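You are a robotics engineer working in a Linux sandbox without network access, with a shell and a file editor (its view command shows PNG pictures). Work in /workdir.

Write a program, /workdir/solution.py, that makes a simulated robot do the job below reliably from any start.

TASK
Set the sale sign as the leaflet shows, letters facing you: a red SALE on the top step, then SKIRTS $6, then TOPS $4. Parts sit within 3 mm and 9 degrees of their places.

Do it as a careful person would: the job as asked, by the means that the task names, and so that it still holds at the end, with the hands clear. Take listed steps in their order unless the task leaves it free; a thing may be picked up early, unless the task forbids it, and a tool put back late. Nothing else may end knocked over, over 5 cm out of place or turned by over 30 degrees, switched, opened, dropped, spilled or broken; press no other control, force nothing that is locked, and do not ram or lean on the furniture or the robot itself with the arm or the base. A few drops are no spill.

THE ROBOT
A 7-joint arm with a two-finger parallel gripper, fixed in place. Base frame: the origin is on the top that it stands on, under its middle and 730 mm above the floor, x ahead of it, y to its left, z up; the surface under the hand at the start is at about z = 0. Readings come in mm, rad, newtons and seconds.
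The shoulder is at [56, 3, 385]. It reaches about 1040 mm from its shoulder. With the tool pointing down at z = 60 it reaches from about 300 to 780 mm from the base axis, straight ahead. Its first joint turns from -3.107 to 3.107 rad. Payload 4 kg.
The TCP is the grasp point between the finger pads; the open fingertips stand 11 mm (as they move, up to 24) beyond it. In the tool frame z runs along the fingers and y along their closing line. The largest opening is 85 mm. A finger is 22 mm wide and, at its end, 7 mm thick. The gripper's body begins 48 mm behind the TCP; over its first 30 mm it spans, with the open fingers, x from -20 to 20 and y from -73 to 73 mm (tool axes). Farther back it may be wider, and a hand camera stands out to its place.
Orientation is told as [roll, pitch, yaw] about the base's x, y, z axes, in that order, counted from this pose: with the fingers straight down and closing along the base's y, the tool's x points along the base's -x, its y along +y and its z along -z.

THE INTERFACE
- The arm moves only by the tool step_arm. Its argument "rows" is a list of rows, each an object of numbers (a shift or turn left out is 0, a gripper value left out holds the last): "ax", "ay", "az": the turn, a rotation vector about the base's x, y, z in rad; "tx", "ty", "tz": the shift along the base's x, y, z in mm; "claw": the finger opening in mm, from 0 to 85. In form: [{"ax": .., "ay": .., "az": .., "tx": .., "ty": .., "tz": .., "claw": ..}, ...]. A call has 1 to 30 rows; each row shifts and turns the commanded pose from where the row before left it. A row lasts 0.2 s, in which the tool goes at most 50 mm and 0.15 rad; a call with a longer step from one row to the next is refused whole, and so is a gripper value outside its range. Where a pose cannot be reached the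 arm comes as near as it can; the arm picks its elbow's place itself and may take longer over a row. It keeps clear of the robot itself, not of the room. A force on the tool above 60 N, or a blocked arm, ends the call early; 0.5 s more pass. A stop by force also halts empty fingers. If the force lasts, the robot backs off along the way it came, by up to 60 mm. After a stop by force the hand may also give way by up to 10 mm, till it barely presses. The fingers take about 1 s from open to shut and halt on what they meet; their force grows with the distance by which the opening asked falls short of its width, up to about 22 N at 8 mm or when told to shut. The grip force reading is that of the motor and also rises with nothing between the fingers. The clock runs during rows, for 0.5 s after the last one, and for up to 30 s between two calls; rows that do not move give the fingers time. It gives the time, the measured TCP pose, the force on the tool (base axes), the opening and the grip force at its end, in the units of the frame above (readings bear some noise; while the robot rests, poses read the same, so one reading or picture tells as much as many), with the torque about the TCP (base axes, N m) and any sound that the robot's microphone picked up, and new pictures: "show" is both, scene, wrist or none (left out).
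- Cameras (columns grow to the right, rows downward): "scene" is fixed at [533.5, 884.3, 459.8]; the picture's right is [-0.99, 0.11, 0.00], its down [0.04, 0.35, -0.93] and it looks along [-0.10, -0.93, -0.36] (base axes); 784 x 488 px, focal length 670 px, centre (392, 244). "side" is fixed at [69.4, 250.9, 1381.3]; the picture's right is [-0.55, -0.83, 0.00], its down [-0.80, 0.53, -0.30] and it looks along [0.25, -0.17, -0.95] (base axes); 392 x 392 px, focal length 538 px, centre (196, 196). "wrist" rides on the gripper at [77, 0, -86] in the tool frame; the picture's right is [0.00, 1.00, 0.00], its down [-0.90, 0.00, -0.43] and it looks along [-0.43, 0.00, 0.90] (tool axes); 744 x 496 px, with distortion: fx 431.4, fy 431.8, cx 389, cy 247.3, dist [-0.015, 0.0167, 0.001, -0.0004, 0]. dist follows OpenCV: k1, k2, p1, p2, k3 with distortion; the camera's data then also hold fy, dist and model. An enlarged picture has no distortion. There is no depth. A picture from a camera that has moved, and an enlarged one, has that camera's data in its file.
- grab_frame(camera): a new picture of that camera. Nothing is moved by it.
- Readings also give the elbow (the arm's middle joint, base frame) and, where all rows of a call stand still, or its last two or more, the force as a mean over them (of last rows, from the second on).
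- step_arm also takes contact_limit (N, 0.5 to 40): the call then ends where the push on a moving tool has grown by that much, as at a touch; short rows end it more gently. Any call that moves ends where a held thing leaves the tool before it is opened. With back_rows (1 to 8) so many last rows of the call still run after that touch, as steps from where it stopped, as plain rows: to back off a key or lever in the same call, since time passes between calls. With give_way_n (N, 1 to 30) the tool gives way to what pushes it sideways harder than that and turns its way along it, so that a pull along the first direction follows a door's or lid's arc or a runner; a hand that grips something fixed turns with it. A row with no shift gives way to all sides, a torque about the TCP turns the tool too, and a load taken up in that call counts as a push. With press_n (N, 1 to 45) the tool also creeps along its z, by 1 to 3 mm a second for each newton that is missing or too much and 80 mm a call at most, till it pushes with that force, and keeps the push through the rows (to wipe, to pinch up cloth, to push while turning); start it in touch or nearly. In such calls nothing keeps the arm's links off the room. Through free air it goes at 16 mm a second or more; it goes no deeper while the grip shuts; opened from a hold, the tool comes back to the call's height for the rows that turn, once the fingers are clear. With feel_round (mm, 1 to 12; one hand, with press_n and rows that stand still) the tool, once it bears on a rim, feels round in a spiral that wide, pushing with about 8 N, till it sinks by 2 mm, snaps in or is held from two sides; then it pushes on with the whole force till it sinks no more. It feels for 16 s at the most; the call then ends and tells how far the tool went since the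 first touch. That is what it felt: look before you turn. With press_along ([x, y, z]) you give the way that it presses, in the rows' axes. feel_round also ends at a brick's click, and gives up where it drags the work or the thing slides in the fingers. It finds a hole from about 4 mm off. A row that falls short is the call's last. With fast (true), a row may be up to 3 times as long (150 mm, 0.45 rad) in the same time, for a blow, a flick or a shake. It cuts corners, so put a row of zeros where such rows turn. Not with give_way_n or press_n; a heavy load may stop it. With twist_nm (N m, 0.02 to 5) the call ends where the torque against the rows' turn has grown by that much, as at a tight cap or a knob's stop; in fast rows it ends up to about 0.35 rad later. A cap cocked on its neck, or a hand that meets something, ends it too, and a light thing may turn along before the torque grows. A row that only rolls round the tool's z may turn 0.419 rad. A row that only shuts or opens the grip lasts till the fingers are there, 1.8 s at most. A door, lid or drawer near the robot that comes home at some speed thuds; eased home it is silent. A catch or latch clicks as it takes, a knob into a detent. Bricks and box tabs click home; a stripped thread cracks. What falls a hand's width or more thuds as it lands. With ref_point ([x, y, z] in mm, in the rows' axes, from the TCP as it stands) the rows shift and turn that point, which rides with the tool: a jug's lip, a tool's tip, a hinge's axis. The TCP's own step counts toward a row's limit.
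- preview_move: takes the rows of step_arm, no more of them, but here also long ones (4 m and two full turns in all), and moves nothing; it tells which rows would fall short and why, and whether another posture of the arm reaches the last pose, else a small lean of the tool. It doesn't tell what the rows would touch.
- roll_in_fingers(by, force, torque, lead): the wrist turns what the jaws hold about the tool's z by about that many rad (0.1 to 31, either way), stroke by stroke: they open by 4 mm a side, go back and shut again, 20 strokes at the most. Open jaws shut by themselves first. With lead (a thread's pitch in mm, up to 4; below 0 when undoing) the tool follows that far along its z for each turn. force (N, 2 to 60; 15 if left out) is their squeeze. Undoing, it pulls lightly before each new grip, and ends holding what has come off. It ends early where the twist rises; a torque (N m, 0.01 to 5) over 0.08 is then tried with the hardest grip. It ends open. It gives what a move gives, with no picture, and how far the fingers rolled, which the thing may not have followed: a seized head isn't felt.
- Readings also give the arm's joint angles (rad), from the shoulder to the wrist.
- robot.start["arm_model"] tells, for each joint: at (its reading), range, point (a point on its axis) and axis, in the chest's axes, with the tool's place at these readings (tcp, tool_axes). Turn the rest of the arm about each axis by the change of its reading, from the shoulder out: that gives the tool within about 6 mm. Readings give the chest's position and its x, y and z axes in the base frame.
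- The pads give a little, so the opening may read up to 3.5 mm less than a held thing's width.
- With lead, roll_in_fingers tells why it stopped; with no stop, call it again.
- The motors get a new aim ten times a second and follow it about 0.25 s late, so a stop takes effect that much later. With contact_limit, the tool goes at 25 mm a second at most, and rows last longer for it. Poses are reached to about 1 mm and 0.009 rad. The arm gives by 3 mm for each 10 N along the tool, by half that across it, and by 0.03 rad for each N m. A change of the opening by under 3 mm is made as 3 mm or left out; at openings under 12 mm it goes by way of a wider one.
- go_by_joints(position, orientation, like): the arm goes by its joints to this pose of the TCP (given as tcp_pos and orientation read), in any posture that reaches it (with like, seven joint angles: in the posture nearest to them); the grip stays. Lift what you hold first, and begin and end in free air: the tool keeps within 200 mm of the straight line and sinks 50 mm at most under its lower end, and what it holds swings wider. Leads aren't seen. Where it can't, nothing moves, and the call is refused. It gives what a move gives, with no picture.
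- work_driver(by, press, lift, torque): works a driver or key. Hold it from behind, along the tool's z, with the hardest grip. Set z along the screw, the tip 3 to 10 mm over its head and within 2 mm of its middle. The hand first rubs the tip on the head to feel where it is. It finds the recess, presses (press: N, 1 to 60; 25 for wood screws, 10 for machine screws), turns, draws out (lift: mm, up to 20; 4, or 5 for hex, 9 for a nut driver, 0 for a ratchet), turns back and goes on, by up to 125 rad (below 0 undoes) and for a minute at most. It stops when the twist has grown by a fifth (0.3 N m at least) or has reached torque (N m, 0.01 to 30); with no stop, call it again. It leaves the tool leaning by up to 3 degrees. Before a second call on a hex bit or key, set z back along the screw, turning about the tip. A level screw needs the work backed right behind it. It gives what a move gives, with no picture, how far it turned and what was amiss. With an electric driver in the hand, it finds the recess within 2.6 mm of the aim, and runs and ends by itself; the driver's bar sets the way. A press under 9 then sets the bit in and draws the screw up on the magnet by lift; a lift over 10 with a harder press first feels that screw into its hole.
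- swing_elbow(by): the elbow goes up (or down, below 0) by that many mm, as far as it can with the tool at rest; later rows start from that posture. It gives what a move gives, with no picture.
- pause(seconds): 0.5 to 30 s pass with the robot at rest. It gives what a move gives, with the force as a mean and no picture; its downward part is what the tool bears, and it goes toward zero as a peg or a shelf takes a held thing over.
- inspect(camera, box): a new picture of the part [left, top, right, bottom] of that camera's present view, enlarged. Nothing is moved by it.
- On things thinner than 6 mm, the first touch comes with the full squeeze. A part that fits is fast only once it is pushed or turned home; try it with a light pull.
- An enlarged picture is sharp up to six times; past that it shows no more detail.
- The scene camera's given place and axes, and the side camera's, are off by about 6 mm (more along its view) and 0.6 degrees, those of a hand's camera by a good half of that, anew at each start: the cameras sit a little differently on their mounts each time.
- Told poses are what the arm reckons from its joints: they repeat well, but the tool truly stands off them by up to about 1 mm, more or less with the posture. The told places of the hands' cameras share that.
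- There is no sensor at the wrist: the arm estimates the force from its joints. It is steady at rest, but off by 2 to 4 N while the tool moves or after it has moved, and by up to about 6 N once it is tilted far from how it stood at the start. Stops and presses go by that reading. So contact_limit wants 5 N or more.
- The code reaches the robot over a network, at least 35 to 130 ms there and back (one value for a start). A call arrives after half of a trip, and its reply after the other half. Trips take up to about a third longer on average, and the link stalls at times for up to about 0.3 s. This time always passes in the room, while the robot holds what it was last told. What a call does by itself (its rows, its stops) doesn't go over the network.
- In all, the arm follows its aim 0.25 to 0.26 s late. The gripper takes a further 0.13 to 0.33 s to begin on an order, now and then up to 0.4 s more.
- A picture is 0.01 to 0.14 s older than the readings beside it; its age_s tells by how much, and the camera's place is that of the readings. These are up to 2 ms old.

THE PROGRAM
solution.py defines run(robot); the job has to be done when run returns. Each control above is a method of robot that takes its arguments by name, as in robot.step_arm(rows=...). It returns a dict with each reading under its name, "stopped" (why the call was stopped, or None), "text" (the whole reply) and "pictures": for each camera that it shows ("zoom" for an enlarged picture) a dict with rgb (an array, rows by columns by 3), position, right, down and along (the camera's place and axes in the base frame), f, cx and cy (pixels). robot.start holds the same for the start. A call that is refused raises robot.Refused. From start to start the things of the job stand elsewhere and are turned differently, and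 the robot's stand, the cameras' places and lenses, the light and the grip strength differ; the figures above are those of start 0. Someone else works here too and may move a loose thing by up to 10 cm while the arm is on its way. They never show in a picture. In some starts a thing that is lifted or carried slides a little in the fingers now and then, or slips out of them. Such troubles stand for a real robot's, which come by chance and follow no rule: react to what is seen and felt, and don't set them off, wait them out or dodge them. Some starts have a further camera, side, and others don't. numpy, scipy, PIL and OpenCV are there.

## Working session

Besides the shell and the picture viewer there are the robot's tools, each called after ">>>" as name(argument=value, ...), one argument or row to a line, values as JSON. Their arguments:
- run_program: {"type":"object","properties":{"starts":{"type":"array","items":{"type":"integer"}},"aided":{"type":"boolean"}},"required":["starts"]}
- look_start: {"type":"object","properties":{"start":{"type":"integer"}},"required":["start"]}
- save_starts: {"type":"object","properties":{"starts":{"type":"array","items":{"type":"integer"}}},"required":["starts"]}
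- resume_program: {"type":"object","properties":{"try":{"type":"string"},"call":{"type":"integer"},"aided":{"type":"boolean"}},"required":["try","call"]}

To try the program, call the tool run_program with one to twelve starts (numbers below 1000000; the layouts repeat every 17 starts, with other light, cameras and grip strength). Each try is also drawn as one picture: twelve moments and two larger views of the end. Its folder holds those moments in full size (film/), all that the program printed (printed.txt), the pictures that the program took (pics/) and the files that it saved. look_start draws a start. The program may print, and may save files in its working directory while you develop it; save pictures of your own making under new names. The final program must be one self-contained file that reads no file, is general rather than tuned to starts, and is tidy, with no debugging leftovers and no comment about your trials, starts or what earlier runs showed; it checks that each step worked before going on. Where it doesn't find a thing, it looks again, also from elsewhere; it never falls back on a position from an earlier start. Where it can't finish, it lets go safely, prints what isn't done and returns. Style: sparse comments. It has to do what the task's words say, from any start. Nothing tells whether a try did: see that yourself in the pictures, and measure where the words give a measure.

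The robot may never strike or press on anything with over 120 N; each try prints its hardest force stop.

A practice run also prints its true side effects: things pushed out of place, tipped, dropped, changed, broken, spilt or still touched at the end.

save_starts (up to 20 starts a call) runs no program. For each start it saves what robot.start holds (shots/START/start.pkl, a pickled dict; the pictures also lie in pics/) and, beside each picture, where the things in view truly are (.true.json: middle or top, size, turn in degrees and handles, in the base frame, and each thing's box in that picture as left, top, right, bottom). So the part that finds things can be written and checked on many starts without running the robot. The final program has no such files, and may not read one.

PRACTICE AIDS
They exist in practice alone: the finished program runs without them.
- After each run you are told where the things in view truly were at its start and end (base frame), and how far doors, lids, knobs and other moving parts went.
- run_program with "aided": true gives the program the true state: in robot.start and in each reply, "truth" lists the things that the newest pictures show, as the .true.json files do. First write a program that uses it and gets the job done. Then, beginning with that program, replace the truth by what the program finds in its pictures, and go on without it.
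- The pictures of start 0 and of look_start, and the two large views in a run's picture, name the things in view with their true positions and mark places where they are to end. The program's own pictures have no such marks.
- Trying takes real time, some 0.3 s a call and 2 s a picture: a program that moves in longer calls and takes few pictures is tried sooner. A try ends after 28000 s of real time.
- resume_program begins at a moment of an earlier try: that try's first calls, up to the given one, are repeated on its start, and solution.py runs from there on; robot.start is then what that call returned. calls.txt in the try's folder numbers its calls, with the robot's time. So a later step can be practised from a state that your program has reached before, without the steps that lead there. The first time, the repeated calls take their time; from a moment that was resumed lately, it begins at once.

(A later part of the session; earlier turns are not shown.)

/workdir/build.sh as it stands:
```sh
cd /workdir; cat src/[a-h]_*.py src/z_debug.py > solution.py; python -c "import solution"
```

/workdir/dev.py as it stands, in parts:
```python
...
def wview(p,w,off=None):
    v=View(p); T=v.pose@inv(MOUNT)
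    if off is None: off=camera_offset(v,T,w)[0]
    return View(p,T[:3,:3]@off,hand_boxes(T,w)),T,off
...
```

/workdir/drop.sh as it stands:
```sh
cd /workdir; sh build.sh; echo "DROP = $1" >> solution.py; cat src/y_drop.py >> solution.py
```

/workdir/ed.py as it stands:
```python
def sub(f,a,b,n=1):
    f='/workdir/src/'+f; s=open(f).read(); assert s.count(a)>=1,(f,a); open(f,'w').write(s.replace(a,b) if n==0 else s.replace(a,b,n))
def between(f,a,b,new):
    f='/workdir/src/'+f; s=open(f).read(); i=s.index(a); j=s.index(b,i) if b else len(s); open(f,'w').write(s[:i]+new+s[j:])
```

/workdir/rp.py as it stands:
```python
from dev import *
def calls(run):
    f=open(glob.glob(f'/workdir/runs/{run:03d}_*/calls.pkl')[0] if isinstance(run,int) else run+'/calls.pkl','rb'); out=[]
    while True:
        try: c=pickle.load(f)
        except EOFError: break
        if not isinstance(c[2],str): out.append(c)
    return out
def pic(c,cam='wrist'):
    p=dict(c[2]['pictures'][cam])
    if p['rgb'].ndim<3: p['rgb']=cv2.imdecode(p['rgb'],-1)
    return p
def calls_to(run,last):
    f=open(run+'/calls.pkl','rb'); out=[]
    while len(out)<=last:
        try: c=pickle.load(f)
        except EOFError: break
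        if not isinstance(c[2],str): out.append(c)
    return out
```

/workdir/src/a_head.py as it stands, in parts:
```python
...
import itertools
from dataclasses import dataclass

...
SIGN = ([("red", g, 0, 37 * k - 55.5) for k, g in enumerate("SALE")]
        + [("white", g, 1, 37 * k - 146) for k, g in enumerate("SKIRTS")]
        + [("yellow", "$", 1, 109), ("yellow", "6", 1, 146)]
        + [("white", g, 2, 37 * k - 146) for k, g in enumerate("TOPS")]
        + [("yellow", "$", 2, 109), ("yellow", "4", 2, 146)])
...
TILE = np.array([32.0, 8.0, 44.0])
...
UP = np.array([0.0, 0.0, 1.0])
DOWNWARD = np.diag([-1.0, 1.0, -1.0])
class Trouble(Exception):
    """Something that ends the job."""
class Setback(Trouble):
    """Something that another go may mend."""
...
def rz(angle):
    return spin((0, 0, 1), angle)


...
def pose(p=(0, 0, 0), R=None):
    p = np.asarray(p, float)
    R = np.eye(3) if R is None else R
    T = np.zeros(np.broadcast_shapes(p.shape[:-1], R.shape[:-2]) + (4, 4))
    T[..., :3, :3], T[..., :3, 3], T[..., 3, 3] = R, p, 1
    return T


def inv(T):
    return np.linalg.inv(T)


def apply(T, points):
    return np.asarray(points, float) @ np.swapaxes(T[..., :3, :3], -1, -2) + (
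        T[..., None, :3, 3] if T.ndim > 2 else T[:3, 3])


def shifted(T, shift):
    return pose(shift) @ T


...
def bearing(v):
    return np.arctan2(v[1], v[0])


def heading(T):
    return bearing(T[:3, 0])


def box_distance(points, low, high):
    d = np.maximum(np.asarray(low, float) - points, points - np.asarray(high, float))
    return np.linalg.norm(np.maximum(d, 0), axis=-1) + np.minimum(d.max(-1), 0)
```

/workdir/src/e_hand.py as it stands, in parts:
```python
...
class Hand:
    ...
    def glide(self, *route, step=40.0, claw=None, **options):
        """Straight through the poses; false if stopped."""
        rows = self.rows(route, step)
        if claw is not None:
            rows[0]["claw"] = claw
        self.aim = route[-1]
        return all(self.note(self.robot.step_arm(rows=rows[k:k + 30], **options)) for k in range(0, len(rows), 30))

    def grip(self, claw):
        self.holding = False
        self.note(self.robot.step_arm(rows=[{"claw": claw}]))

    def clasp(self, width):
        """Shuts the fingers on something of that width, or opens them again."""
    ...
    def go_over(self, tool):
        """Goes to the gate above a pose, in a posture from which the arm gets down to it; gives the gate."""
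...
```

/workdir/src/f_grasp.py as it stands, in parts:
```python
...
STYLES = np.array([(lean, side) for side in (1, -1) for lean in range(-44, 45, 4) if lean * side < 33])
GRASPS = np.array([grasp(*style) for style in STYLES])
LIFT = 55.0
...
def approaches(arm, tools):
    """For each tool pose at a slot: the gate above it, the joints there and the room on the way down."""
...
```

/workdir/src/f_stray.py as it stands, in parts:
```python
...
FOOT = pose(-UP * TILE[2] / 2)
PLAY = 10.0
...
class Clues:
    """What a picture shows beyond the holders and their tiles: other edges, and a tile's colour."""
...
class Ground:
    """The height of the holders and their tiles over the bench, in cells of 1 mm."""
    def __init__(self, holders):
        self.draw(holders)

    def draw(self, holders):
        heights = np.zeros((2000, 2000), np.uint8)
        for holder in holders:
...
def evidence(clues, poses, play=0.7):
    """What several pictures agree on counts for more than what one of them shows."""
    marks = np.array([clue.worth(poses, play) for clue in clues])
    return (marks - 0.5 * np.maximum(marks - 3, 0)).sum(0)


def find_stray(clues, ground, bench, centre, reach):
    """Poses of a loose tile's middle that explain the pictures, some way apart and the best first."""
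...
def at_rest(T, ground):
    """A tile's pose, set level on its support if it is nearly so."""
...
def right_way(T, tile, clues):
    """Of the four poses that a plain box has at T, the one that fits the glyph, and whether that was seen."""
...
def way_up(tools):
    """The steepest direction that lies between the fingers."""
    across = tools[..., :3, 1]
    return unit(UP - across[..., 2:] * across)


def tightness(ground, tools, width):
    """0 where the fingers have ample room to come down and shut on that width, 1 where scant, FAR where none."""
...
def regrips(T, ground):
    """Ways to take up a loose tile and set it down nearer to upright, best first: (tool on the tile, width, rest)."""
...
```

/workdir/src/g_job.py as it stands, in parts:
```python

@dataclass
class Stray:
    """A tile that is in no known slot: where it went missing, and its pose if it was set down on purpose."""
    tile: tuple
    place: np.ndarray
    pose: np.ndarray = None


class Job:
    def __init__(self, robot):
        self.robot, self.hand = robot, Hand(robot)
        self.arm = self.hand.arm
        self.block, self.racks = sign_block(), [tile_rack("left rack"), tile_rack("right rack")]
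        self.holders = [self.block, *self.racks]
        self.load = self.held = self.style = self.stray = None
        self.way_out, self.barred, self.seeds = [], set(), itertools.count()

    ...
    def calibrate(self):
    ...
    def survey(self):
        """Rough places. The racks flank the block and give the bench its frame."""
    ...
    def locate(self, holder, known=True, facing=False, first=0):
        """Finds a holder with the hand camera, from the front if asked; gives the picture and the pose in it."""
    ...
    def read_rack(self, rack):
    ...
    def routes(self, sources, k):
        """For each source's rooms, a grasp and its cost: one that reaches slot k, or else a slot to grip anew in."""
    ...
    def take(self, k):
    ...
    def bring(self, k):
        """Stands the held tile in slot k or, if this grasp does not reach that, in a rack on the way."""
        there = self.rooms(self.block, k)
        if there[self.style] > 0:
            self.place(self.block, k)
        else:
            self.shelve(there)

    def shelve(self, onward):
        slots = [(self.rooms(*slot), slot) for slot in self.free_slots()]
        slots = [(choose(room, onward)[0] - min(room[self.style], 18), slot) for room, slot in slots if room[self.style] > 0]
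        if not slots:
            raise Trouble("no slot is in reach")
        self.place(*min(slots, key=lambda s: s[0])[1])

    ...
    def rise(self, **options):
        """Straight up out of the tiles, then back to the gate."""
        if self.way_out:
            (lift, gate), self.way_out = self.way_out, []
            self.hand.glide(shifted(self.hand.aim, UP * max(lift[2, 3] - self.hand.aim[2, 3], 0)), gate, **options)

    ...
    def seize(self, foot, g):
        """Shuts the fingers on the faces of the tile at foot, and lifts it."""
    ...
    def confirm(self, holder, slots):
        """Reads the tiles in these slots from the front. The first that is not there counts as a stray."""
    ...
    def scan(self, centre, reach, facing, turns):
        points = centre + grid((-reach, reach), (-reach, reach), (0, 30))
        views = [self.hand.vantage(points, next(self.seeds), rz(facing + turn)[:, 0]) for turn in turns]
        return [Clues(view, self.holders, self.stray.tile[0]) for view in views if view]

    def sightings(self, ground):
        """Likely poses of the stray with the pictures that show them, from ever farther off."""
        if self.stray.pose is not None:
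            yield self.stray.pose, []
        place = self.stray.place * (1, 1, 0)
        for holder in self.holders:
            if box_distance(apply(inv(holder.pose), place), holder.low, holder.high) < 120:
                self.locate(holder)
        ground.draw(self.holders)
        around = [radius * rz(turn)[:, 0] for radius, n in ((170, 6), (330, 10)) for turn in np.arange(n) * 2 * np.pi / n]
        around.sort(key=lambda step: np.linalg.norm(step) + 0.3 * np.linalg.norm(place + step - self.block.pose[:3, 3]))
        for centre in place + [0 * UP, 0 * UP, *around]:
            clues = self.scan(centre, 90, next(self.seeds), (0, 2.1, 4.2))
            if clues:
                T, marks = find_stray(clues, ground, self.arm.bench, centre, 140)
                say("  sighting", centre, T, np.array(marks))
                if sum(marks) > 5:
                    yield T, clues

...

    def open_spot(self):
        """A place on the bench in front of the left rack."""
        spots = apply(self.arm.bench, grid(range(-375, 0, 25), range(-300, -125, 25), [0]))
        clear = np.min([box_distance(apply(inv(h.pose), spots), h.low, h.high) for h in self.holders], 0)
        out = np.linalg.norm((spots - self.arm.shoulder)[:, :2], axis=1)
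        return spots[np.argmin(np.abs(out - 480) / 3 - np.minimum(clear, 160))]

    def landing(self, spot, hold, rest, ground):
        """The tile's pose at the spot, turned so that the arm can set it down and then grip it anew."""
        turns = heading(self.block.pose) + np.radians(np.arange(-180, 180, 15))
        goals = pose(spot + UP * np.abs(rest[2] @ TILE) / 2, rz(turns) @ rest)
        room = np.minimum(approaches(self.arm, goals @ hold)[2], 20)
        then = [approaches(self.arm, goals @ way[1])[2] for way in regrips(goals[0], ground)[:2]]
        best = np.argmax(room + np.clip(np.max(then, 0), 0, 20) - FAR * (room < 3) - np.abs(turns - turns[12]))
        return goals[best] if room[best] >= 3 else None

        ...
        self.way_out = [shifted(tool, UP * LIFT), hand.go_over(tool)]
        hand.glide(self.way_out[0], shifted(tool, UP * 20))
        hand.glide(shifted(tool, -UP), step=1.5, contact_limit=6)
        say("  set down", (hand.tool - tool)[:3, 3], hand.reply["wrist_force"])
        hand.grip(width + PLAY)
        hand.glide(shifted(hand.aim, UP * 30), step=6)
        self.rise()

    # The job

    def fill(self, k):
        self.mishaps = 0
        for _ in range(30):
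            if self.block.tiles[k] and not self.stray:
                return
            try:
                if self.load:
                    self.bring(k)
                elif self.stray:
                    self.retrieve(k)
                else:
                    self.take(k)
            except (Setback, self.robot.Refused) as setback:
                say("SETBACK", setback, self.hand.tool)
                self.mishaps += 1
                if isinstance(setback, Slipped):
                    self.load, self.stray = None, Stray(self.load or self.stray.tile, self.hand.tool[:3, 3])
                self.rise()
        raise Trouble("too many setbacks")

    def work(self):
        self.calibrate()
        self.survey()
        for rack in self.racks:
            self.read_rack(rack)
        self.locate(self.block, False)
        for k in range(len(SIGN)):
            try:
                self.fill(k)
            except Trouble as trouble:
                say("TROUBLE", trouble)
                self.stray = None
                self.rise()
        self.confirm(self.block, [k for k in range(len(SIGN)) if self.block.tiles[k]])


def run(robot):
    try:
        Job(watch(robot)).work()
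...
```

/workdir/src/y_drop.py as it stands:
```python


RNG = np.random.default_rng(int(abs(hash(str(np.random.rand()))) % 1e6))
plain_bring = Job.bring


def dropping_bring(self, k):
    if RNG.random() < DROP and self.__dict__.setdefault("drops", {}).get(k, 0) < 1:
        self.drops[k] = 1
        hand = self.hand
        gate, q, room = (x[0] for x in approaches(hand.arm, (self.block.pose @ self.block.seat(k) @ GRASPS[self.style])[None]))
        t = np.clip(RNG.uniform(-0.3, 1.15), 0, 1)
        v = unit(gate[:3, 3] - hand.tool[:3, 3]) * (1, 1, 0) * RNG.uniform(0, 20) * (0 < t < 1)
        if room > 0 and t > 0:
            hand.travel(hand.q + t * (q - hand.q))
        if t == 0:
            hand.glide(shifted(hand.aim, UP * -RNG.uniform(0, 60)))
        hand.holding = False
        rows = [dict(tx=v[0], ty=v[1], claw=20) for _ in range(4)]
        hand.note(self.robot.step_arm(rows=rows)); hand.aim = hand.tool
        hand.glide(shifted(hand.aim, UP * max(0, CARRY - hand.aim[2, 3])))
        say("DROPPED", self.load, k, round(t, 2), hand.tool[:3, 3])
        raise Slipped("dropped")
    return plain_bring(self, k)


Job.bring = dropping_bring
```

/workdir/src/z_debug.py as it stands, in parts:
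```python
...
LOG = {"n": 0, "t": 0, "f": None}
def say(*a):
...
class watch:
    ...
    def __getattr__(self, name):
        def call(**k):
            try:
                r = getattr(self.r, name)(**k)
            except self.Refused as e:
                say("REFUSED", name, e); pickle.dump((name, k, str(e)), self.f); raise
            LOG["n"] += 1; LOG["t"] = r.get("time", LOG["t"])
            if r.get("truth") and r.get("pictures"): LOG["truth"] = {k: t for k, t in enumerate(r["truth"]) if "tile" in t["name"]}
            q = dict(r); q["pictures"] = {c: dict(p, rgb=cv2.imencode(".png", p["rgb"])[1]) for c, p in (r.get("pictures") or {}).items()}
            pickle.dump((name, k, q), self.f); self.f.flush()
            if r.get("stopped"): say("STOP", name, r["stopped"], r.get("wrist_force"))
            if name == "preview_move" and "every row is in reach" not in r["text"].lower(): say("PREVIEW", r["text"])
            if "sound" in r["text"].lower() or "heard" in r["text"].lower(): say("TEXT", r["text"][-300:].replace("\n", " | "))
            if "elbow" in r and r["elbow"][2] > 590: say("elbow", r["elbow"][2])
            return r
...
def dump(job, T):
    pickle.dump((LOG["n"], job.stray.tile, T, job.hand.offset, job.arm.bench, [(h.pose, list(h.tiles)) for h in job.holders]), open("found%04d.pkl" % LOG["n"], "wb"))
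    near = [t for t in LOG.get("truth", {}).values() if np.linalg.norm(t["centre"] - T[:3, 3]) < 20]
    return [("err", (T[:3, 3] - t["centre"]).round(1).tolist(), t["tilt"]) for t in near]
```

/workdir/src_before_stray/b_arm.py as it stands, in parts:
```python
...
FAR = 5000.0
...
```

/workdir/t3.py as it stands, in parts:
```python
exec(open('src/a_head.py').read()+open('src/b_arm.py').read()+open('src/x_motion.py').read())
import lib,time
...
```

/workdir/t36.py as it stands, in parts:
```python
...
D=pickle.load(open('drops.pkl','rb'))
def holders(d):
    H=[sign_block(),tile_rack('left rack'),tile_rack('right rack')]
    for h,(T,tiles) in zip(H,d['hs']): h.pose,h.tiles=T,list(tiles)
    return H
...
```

View /workdir/v/a.png

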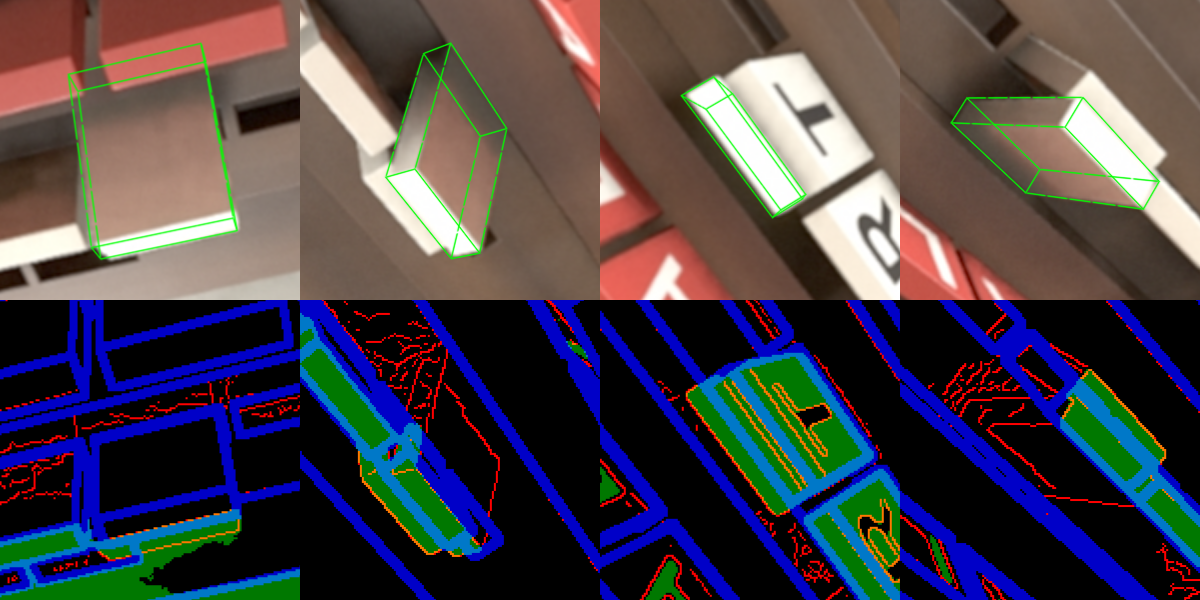

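```bash
cd /workdir && cat > t43.py <<'E'
from rp import *
from multiprocessing import Pool
from t36 import holders,D
def one(i):
    d=D[i]; H=holders(d)
    clues=[Clues(wview(p,24,d['off'])[0],H,d['load'][0]) for p in d['pics']]
    P=find_stray(clues,Ground(H),d['bench'],d['tool'][:3,3]*(1,1,0),140); e=evidence(clues,P)
    hit=[k for k,T in enumerate(P) if d['truth'] and np.linalg.norm(T[:3,3]-d['truth']['centre'])<6]
    return '%d:%s%s'%(i,e[:3].round().astype(int),hit if d['truth'] else '?')
if __name__=='__main__':
    with Pool(2) as p: print('  '.join(p.map(one,range(44),1)))
E
OMP_NUM_THREADS=1 OPENBLAS_NUM_THREADS=1 python t43.py
python - <<'E'
from ed import *
between('g_job.py','    def sightings(self, ground):','    def open_spot','''    def sightings(self):
        """Likely poses of the stray with the pictures that show them, from ever farther off."""
        if self.stray.pose is not None:
            yield self.stray.pose, []
        place = self.stray.place * (1, 1, 0)
        for holder in self.holders:
            if box_distance(apply(inv(holder.pose), place), holder.low, holder.high) < 120:
                self.locate(holder)
        around = [place + r * rz(turn)[:, 0] for r, n in ((170, 6), (330, 10)) for turn in np.arange(n) * 2 * np.pi / n]
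        around = [p for p in around if box_distance(apply(inv(self.arm.bench), p), (-480, -400, -1), (500, 140, 1)) < 0]
        around.sort(key=lambda p: np.linalg.norm(p - place) + 0.3 * np.linalg.norm(p - self.block.pose[:3, 3]))
        for centre in [place, place, *around]:
            clues = self.scan(centre, 90, next(self.seeds), (0, 2.1, 4.2))
            if clues:
                found = find_stray(clues, Ground(self.holders), self.arm.bench, centre, 140)[:3]
                say("  sighting", centre, found[0], evidence(clues, found))
                yield from ((T, clues) for T in found[evidence(clues, found) > 4.5])

    def seek(self):
        """The pose of the stray's middle, and whether its glyph was seen."""
        for T, clues in self.sightings():
            close, ground = self.scan(T[:3, 3], 25, bearing(T[:3, 1]), np.arange(4) * np.pi / 2), Ground(self.holders)
            if len(close) > 1:
                T = find_stray(close + clues, ground, self.arm.bench, T[:3, 3], 35)[0]
                say("  closer", T, evidence(close, T[None]), len(close))
                if evidence(close, T[None])[0] > 9:
                    return right_way(at_rest(T, ground), self.stray.tile, close + clues)
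        raise Trouble("the tile is lost")

    def retrieve(self, k):
        """Takes up the stray: as from a slot if it stands so, else in a way that can set it down nearer to upright."""
        T, read = self.seek()
        say("FOUND", self.stray.tile, T[:3, 3], T[2, :3], read, dump(self, T))
        self.stray.place, self.stray.pose = T[:3, 3], T
        tools, ground = T @ FOOT @ GRASPS, Ground(self.holders)
        if read and self.stray.tries < 2:
            rooms = np.minimum(approaches(self.arm, tools)[2], 18 - 10 * tightness(ground, tools, TILE[1]))
            [(cost, g)] = self.routes([rooms], k)
            if cost < FAR / 2:
                say("  as from a slot", STYLES[g])
                self.reach_for(tools[g], TILE[1])
                return self.seize(T @ FOOT, g)
        ways = regrips(T, ground)
        luck = np.random.default_rng(next(self.seeds)).uniform(0, 40 * self.stray.tries, len(ways))
        for _, hold, width, rest in [ways[n] for n in np.argsort([way[0] for way in ways] + luck)]:
            landings = approaches(self.arm, (T @ hold)[None])[2][0] > 3 and self.landings(hold, rest, ground)
            if landings:
                say("  regrip", width, (T @ hold)[2, :3], "to", rest[2].round(), landings[0][:3, 3], len(landings))
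                self.reach_for(T @ hold, width)
                self.hand.clasp(width)
                self.stray = Stray(self.stray.tile, T[:3, 3], hold=hold, landings=landings[:6] + [T])
                self.hand.glide(shifted(self.hand.aim, UP * 25), step=5, contact_limit=15)
                return self.rise()
        raise Trouble("the tile lies where the fingers cannot get it")

''')
between('g_job.py','    def landing(self','    # The job','''    def landings(self, hold, rest, ground):
        """Poses for the tile in the open, the best turned so that the arm can set it down and then grip it anew."""
        turns = np.radians(np.arange(-180, 180, 15))
        goals = pose(self.open_spot() + UP * np.abs(rest[2] @ TILE) / 2, rz(heading(self.block.pose) + turns) @ rest)
        _, q, room = approaches(self.arm, goals @ hold)
        then = np.max([approaches(self.arm, goals @ way[1])[2] for way in regrips(goals[0], ground)[:2]], 0)
        worth = np.minimum(room, 25) + np.clip(then, 0, 25) - np.abs(turns) - np.abs(q[:, 6] - self.hand.q[6])
        return [goals[n] for n in np.argsort(-worth) if room[n] > 3]

    def reach_for(self, tool, width):
        hand = self.hand
        self.stray.tries += 1
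        self.way_out = [shifted(tool, UP * LIFT), hand.go_over(tool)]
        hand.grip(width + PLAY)
        if hand.glide(self.way_out[0], shifted(tool, way_up(tool) * 30), contact_limit=12):
            if hand.glide(tool, step=2.5, contact_limit=7):
                return
        say("  touched", inv(tool) @ hand.tool)
        if hand.tool[2, 3] > tool[2, 3] + 3:
            raise Setback("the fingers met something")
        hand.glide(shifted(hand.aim, UP * 3))

    def set_down(self):
        hand, stray = self.hand, self.stray
        if not stray.landings:
            raise Trouble("there is no place to set the tile down")
        goal = stray.landings.pop(0)
        tool = goal @ stray.hold
        self.way_out = [shifted(tool, UP * LIFT), hand.go_over(tool)]
        if not hand.glide(self.way_out[0], shifted(tool, UP * 15), contact_limit=12):
            raise Setback("something is in the way")
        self.release(tool)
        self.stray = Stray(stray.tile, goal[:3, 3], goal)

    def release(self, tool):
        """Lowers what is held to that pose or till it touches, and leaves it there."""
        hand = self.hand
        hand.glide(shifted(tool, -UP), step=1.5, contact_limit=6)
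        say("  set down", (hand.tool - tool)[:3, 3], hand.reply["wrist_force"])
        hand.grip(hand.opening + PLAY)
        hand.glide(shifted(hand.aim, UP * 30), step=6)
        self.rise()

''')
between('g_job.py','    # The job',None,'''    # The job

    def fill(self, k):
        for _ in range(36):
            if self.block.tiles[k] and not self.stray:
                return
            try:
                if self.load:
                    self.bring(k)
                elif self.hand.holding:
                    self.set_down()
                elif self.stray:
                    self.retrieve(k)
                else:
                    self.take(k)
            except (Setback, self.robot.Refused) as setback:
                say("SETBACK", setback, self.hand.tool)
                self.back_off(setback)
        raise Trouble("too many setbacks")

    def back_off(self, reason):
        try:
            self.rise()
        except Slipped as slip:
            reason = slip
        if isinstance(reason, Slipped):
            self.load, self.stray = None, Stray(self.load or self.stray.tile, self.hand.tool[:3, 3])

    def let_go(self):
        """Empties the hand: into a rack, or else onto the bench or whatever is below."""
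        hand, failure = self.hand, (Trouble, self.robot.Refused)
        with suppress(*failure):
            self.rise()
            if self.load:
                self.shelve(np.full(len(GRASPS), FAR))
        with suppress(*failure):
            self.rise()
            if hand.holding:
                hand.go_over(pose(self.open_spot() + UP * 30, rz(heading(self.block.pose)) @ DOWNWARD))
        with suppress(*failure):
            if hand.holding:
                self.way_out = [hand.aim, hand.aim]
                self.release(pose((*hand.aim[:2, 3], 25), hand.aim[:3, :3]))
        self.load = self.stray = None

    def set_tiles(self):
        """Fills the empty slots in the sign's order; gives up at the second tile that cannot be set."""
        for k in range(len(SIGN)):
            if len(self.failures) < 2 and k not in self.failures and not self.block.tiles[k]:
                try:
                    self.fill(k)
                except Trouble as trouble:
                    say("TROUBLE", trouble)
                    self.failures[k] = trouble
                    self.let_go()

    def work(self):
        self.calibrate()
        self.survey()
        for rack in self.racks:
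            self.read_rack(rack)
        self.locate(self.block, False)
        for _ in range(3):
            self.set_tiles()
            self.confirm(self.block, [k for k, tile in enumerate(self.block.tiles) if tile])
            if not self.stray:
                break


def run(robot):
    job = Job(watch(robot))
    try:
        job.work()
    except (Trouble, robot.Refused) as trouble:
        print("Stopped:", trouble)
        job.let_go()
    for k, (colour, glyph, step, _) in enumerate(SIGN):
        if not job.block.tiles[k]:
            print(f"Not done: the {colour} {glyph} on step {step + 1} from the top.", job.failures.get(k, ""))
''')
sub('g_job.py','self.way_out, self.barred, self.seeds = [], set(), itertools.count()','self.way_out, self.barred, self.failures, self.seeds = [], set(), {}, itertools.count()')
between('g_job.py','@dataclass','class Job','''@dataclass
class Stray:
    """A tile that is in no known slot."""
    tile: tuple
    place: np.ndarray
    pose: np.ndarray = None
    tries: int = 0
    hold: np.ndarray = None
    landings: list = None


''')
sub('a_head.py','from dataclasses','from contextlib import suppress\nfrom dataclasses')
sub('f_stray.py','''        self.draw(holders)

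    def draw(self, holders):
''','')
sub('z_debug.py','''        def call(**k):
''','''        def call(**k):
            if LOG["n"] > globals().get("CAP", 900): raise RuntimeError("practice cap")
''')
E
sh drop.sh 0.3
```

```text
0:[17][0]  1:[19][0]  2:[10][0]  3:[12 10][0]  4:[3 2 2]?  5:[20][0]  6:[14][0]  7:[16 13  3][0]  8:[15 13  6][]  9:[18 16][0]  10:[12]?  11:[14 12][0]  12:[12  9  5]?  13:[12]?  14:[14  7]?  15:[15][0]  16:[12 10][0]  17:[12  4  4][0]  18:[16  6][0]  19:[18 17 12][0]  20:[17][0]  21:[13  5]?  22:[16 13][]  23:[13][0]  24:[12][]  25:[13 11 11][0]  26:[13 12  9][3]  27:[11  3  3]?  28:[10][0]  29:[8]?  30:[11  8  6][0]  31:[11][0]  32:[13  2  1][0]  33:[20][0]  34:[8 7]?  35:[17 10][]  36:[14][0]  37:[13][0]  38:[9][0]  39:[19  8][0]  40:[14  2]?  41:[9][0]  42:[11  9][0]  43:[14 10]?
```

```bash
cd /workdir && sh drop.sh 0.45 && echo "CAP = 600" >> solution.py; rm runs/017_start43/calls.pkl
```

```text
(no output)
```

>>> run_program(
  starts=[43,53,55,61],
  aided=true,
)

```text
start 43: the program crashed; ended at 1781 s after 601 calls; force stops 0; side effects: none; picture: runs/018_start43/film.png
truly, at the start (base frame, mm): sign block middle [395.0, 158.0, 28.0], turned -94.0 degrees; letter tile middle [255.0, -133.0, 27.0], turned -89.0 degrees; letter tile middle [313.0, -132.0, 27.0], turned -89.0 degrees; letter tile middle [314.0, -175.0, 27.0], turned -89.0 degrees; letter tile middle [371.0, -131.0, 27.0], turned -89.0 degrees; letter tile middle [388.0, 476.0, 27.0], turned -90.0 degrees; letter tile middle [330.0, 518.0, 27.0], turned -90.0 degrees; letter tile middle [388.0, 519.0, 27.0], turned -90.0 degrees; letter tile middle [272.0, 432.0, 27.0], turned -90.0 degrees; letter tile middle [256.0, -219.0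, 27.0], turned -89.0 degrees; letter tile middle [272.0, 389.0, 27.0], turned -90.0 degrees; price tile middle [312.0, -89.0, 27.0], turned -89.0 degrees; price tile middle [330.0, 389.0, 27.0], turned -90.0 degrees; letter tile middle [388.0, 433.0, 27.0], turned -90.0 degrees; letter tile middle [254.0, -90.0, 27.0], turned -89.0 degrees; letter tile middle [372.0, -174.0, 27.0], turned -89.0 degrees
truly, at the end (base frame, mm): sign block middle [395.0, 158.0, 28.0], turned -94.0 degrees; letter tile middle [448.0, 210.0, 67.0], turned -94.0 degrees; letter tile middle [478.0, -65.0, 4.0], turned 108.0 degrees; letter tile middle [443.0, 136.0, 67.0], turned -94.0 degrees; letter tile middle [441.0, 99.0, 67.0], turned -94.0 degrees; letter tile middle [388.0, 476.0, 27.0], turned -90.0 degrees; letter tile middle [402.0, 267.0, 47.0], turned -94.0 degrees; letter tile middle [399.0, 230.0, 47.0], turned -94.0 degrees; letter tile middle [292.0, 457.0, 20.0], turned 179.0 degrees; letter tile middle [256.0, -219.0, 27.0], turned -89.0 degrees; letter tile middle [405.0, 304.0, 47.0], turned -94.0 degrees; price tile middle [312.0, -89.0, 27.0], turned -89.0 degrees; price tile middle [330.0, 389.0, 27.0], turned -90.0 degrees; letter tile middle [388.0, 433.0, 27.0], turned -90.0 degrees; letter tile middle [254.0, -90.0, 27.0], turned -89.0 degrees; letter tile middle [372.0, -174.0, 27.0], turned -89.0 degrees
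Traceback (most recent call last):
  File "solution.py", line 1434, in run
    job.work()
    ~~~~~~~~^^
  File "solution.py", line 1425, in work
    self.set_tiles()
    ~~~~~~~~~~~~~~^^
  File "solution.py", line 1412, in set_tiles
    self.fill(k)
    ~~~~~~~~~^^^
  File "solution.py", line 1374, in fill
    self.retrieve(k)
    ~~~~~~~~~~~~~^^^
  File "solution.py", line 1305, in retrieve
    self.reach_for(T @ hold, width)
    ~~~~~~~~~~~~~~^^^^^^^^^^^^^^^^^
  File "solution.py", line 1331, in reach_for
    self.way_out = [shifted(tool, UP * LIFT), hand.go_over(tool)]
                                              ~~~~~~~~~~~~^^^^^^
  File "solution.py", line 675, in go_over
    preview = self.robot.preview_move(rows=self.rows([shifted(tool, UP * LIFT), tool], 20))
  File "solution.py", line 1471, in call
    if LOG["n"] > globals().get("CAP", 900): raise RuntimeError("practice cap")
                                             ^^^^^^^^^^^^^^^^^^^^^^^^^^^^^^^^^^
RuntimeError: practice cap

start 53: the program crashed; ended at 1637 s after 601 calls; force stops 0; side effects: none; picture: runs/018_start53/film.png
truly, at the start (base frame, mm): sign block middle [389.0, 143.0, 28.0], turned -90.0 degrees; letter tile middle [273.0, -119.0, 27.0], turned -95.0 degrees; letter tile middle [331.0, -124.0, 27.0], turned -95.0 degrees; letter tile middle [328.0, -166.0, 27.0], turned -95.0 degrees; letter tile middle [389.0, -128.0, 27.0], turned -95.0 degrees; letter tile middle [390.0, 486.0, 27.0], turned -87.0 degrees; letter tile middle [330.0, 525.0, 27.0], turned -87.0 degrees; letter tile middle [388.0, 529.0, 27.0], turned -87.0 degrees; letter tile middle [277.0, 436.0, 27.0], turned -87.0 degrees; letter tile middle [266.0, -205.0, 27.0], turned -95.0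 degrees; letter tile middle [279.0, 393.0, 27.0], turned -87.0 degrees; price tile middle [334.0, -81.0, 27.0], turned -95.0 degrees; price tile middle [337.0, 397.0, 27.0], turned -87.0 degrees; letter tile middle [393.0, 443.0, 27.0], turned -87.0 degrees; letter tile middle [277.0, -76.0, 27.0], turned -95.0 degrees; letter tile middle [385.0, -171.0, 27.0], turned -95.0 degrees
truly, at the end (base frame, mm): sign block middle [389.0, 143.0, 28.0], turned -90.0 degrees; letter tile middle [440.0, 199.0, 67.0], turned -90.0 degrees; letter tile middle [439.0, 162.0, 67.0], turned -90.0 degrees; letter tile middle [438.0, 124.0, 67.0], turned -91.0 degrees; letter tile middle [439.0, 87.0, 67.0], turned -90.0 degrees; letter tile middle [390.0, 486.0, 27.0], turned -87.0 degrees; letter tile middle [390.0, 253.0, 47.0], turned -90.0 degrees; letter tile middle [390.0, 216.0, 47.0], turned -90.0 degrees; letter tile middle [63.0, 484.0, 22.0], turned 89.0 degrees; letter tile middle [266.0, -205.0, 27.0], turned -94.0 degrees; letter tile middle [390.0, 290.0, 47.0], turned -91.0 degrees; price tile middle [334.0, -81.0, 27.0], turned -94.0 degrees; price tile middle [337.0, 397.0, 27.0], turned -87.0 degrees; letter tile middle [393.0, 443.0, 27.0], turned -87.0 degrees; letter tile middle [276.0, -76.0, 27.0], turned -94.0 degrees; letter tile middle [385.0, -171.0, 27.0], turned -94.0 degrees
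Traceback (most recent call last):
  File "solution.py", line 1434, in run
    job.work()
    ~~~~~~~~^^
  File "solution.py", line 1425, in work
    self.set_tiles()
    ~~~~~~~~~~~~~~^^
  File "solution.py", line 1412, in set_tiles
    self.fill(k)
    ~~~~~~~~~^^^
  File "solution.py", line 1374, in fill
    self.retrieve(k)
    ~~~~~~~~~~~~~^^^
  File "solution.py", line 1305, in retrieve
    self.reach_for(T @ hold, width)
    ~~~~~~~~~~~~~~^^^^^^^^^^^^^^^^^
  File "solution.py", line 1334, in reach_for
    if hand.glide(tool, step=2.5, contact_limit=7):
       ~~~~~~~~~~^^^^^^^^^^^^^^^^^^^^^^^^^^^^^^^^^
  File "solution.py", line 655, in glide
    return all(self.note(self.robot.step_arm(rows=rows[k:k + 30], **options)) for k in range(0, len(rows), 30))
  File "solution.py", line 655, in <genexpr>
    return all(self.note(self.robot.step_arm(rows=rows[k:k + 30], **options)) for k in range(0, len(rows), 30))
                         ~~~~~~~~~~~~~~~~~~~^^^^^^^^^^^^^^^^^^^^^^^^^^^^^^^^
  File "solution.py", line 1471, in call
    if LOG["n"] > globals().get("CAP", 900): raise RuntimeError("practice cap")
                                             ^^^^^^^^^^^^^^^^^^^^^^^^^^^^^^^^^^
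RuntimeError: practice cap

start 55: the program crashed; ended at 1326 s after 601 calls; force stops 0; side effects: sign tile is still touched; picture: runs/018_start55/film.png
truly, at the start (base frame, mm): sign block middle [415.0, -82.0, 28.0], turned -131.0 degrees; letter tile middle [172.0, -219.0, 27.0], turned -135.0 degrees; letter tile middle [213.0, -260.0, 27.0], turned -135.0 degrees; letter tile middle [183.0, -291.0, 27.0], turned -135.0 degrees; letter tile middle [254.0, -301.0, 27.0], turned -135.0 degrees; letter tile middle [680.0, 123.0, 27.0], turned -141.0 degrees; letter tile middle [677.0, 195.0, 27.0], turned -141.0 degrees; letter tile middle [714.0, 150.0, 27.0], turned -141.0 degrees; letter tile middle [574.0, 186.0, 27.0], turned -141.0 degrees; letter tile middle [111.0, -280.0, 27.0], turned -135.0 degrees; letter tile middle [540.0, 158.0, 27.0], turned -141.0 degrees; price tile middle [244.0, -230.0, 27.0], turned -135.0 degrees; price tile middle [577.0, 113.0, 27.0], turned -141.0 degrees; letter tile middle [647.0, 96.0, 27.0], turned -141.0 degrees; letter tile middle [203.0, -189.0, 27.0], turned -135.0 degrees; letter tile middle [224.0, -332.0, 27.0], turned -135.0 degrees
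truly, at the end (base frame, mm): sign block middle [416.0, -82.0, 28.0], turned -131.0 degrees; letter tile middle [490.0, -73.0, 67.0], turned -131.0 degrees; letter tile middle [466.0, -101.0, 67.0], turned -131.0 degrees; letter tile middle [441.0, -129.0, 67.0], turned -131.0 degrees; letter tile middle [380.0, -300.0, 4.0], turned -85.0 degrees; letter tile middle [390.0, -112.0, 47.0], turned -131.0 degrees; letter tile middle [488.0, -1.0, 47.0], turned -131.0 degrees; letter tile middle [463.0, -28.0, 47.0], turned -131.0 degrees; letter tile middle [439.0, -56.0, 47.0], turned -131.0 degrees; letter tile middle [474.0, 60.0, 27.0], turned -131.0 degrees; letter tile middle [512.0, 27.0, 47.0], turned -131.0 degrees; price tile middle [244.0, -230.0, 27.0], turned -135.0 degrees; price tile middle [319.0, -192.0, 47.0], turned -132.0 degrees; letter tile middle [414.0, -84.0, 47.0], turned -131.0 degrees; letter tile middle [410.0, 320.0, 22.0], turned -146.0 degrees; letter tile middle [224.0, -332.0, 27.0], turned -135.0 degrees
Traceback (most recent call last):
  File "solution.py", line 1434, in run
    job.work()
    ~~~~~~~~^^
  File "solution.py", line 1425, in work
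    self.set_tiles()
    ~~~~~~~~~~~~~~^^
  File "solution.py", line 1412, in set_tiles
    self.fill(k)
    ~~~~~~~~~^^^
  File "solution.py", line 1374, in fill
    self.retrieve(k)
    ~~~~~~~~~~~~~^^^
  File "solution.py", line 1298, in retrieve
    return self.seize(T @ FOOT, g)
           ~~~~~~~~~~^^^^^^^^^^^^^
  File "solution.py", line 1183, in seize
    hand.glide(shifted(hand.aim, UP * 14), step=7)
    ~~~~~~~~~~^^^^^^^^^^^^^^^^^^^^^^^^^^^^^^^^^^^^
  File "solution.py", line 655, in glide
    return all(self.note(self.robot.step_arm(rows=rows[k:k + 30], **options)) for k in range(0, len(rows), 30))
  File "solution.py", line 655, in <genexpr>
    return all(self.note(self.robot.step_arm(rows=rows[k:k + 30], **options)) for k in range(0, len(rows), 30))
                         ~~~~~~~~~~~~~~~~~~~^^^^^^^^^^^^^^^^^^^^^^^^^^^^^^^^
  File "solution.py", line 1471, in call
    if LOG["n"] > globals().get("CAP", 900): raise RuntimeError("practice cap")
                                             ^^^^^^^^^^^^^^^^^^^^^^^^^^^^^^^^^^
RuntimeError: practice cap

start 61: the program crashed; ended at 978 s after 601 calls; force stops 0; side effects: sign tile is still touched; picture: runs/018_start61/film.png
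truly, at the start (base frame, mm): sign block middle [435.0, -12.0, 28.0], turned -147.0 degrees; letter tile middle [172.0, -149.0, 27.0], turned -135.0 degrees; letter tile middle [213.0, -190.0, 27.0], turned -135.0 degrees; letter tile middle [183.0, -220.0, 27.0], turned -135.0 degrees; letter tile middle [254.0, -231.0, 27.0], turned -135.0 degrees; letter tile middle [685.0, 198.0, 27.0], turned -140.0 degrees; letter tile middle [680.0, 270.0, 27.0], turned -140.0 degrees; letter tile middle [718.0, 226.0, 27.0], turned -140.0 degrees; letter tile middle [577.0, 259.0, 27.0], turned -140.0 degrees; letter tile middle [111.0, -210.0, 27.0], turned -135.0 degrees; letter tile middle [544.0, 232.0, 27.0], turned -140.0 degrees; price tile middle [244.0, -159.0, 27.0], turned -135.0 degrees; price tile middle [582.0, 187.0, 27.0], turned -140.0 degrees; letter tile middle [652.0, 171.0, 27.0], turned -140.0 degrees; letter tile middle [203.0, -118.0, 27.0], turned -135.0 degrees; letter tile middle [224.0, -261.0, 27.0], turned -135.0 degrees
truly, at the end (base frame, mm): sign block middle [435.0, -12.0, 28.0], turned -147.0 degrees; letter tile middle [508.0, -23.0, 67.0], turned -147.0 degrees; letter tile middle [478.0, -43.0, 67.0], turned -146.0 degrees; letter tile middle [447.0, -63.0, 67.0], turned -146.0 degrees; letter tile middle [416.0, -84.0, 67.0], turned -147.0 degrees; letter tile middle [685.0, 198.0, 27.0], turned -140.0 degrees; letter tile middle [527.0, 48.0, 47.0], turned -147.0 degrees; letter tile middle [497.0, 21.0, 40.0], turned 118.0 degrees; letter tile middle [465.0, 8.0, 66.0], turned -147.0 degrees; letter tile middle [111.0, -209.0, 27.0], turned -135.0 degrees; letter tile middle [557.0, 68.0, 47.0], turned -147.0 degrees; price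 tile middle [243.0, -159.0, 27.0], turned -135.0 degrees; price tile middle [582.0, 187.0, 27.0], turned -140.0 degrees; letter tile middle [652.0, 171.0, 27.0], turned -140.0 degrees; letter tile middle [202.0, -118.0, 27.0], turned -135.0 degrees; letter tile middle [224.0, -261.0, 27.0], turned -135.0 degrees
Traceback (most recent call last):
  File "solution.py", line 1434, in run
    job.work()
    ~~~~~~~~^^
  File "solution.py", line 1425, in work
    self.set_tiles()
    ~~~~~~~~~~~~~~^^
  File "solution.py", line 1412, in set_tiles
    self.fill(k)
    ~~~~~~~~~^^^
  File "solution.py", line 1370, in fill
    self.bring(k)
    ~~~~~~~~~~^^^
  File "solution.py", line 1516, in dropping_bring
    return plain_bring(self, k)
  File "solution.py", line 1125, in bring
    self.place(self.block, k)
    ~~~~~~~~~~^^^^^^^^^^^^^^^
  File "solution.py", line 1223, in place
    hand.glide(shifted(goal, UP * 14), shifted(goal, UP * 0.8), step=2.5, contact_limit=7, show="wrist")
    ~~~~~~~~~~^^^^^^^^^^^^^^^^^^^^^^^^^^^^^^^^^^^^^^^^^^^^^^^^^^^^^^^^^^^^^^^^^^^^^^^^^^^^^^^^^^^^^^^^^^
  File "solution.py", line 655, in glide
    return all(self.note(self.robot.step_arm(rows=rows[k:k + 30], **options)) for k in range(0, len(rows), 30))
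  File "solution.py", line 655, in <genexpr>
    return all(self.note(self.robot.step_arm(rows=rows[k:k + 30], **options)) for k in range(0, len(rows), 30))
                         ~~~~~~~~~~~~~~~~~~~^^^^^^^^^^^^^^^^^^^^^^^^^^^^^^^^
  File "solution.py", line 1471, in call
    if LOG["n"] > globals().get("CAP", 900): raise RuntimeError("practice cap")
                                             ^^^^^^^^^^^^^^^^^^^^^^^^^^^^^^^^^^
RuntimeError: practice cap
```

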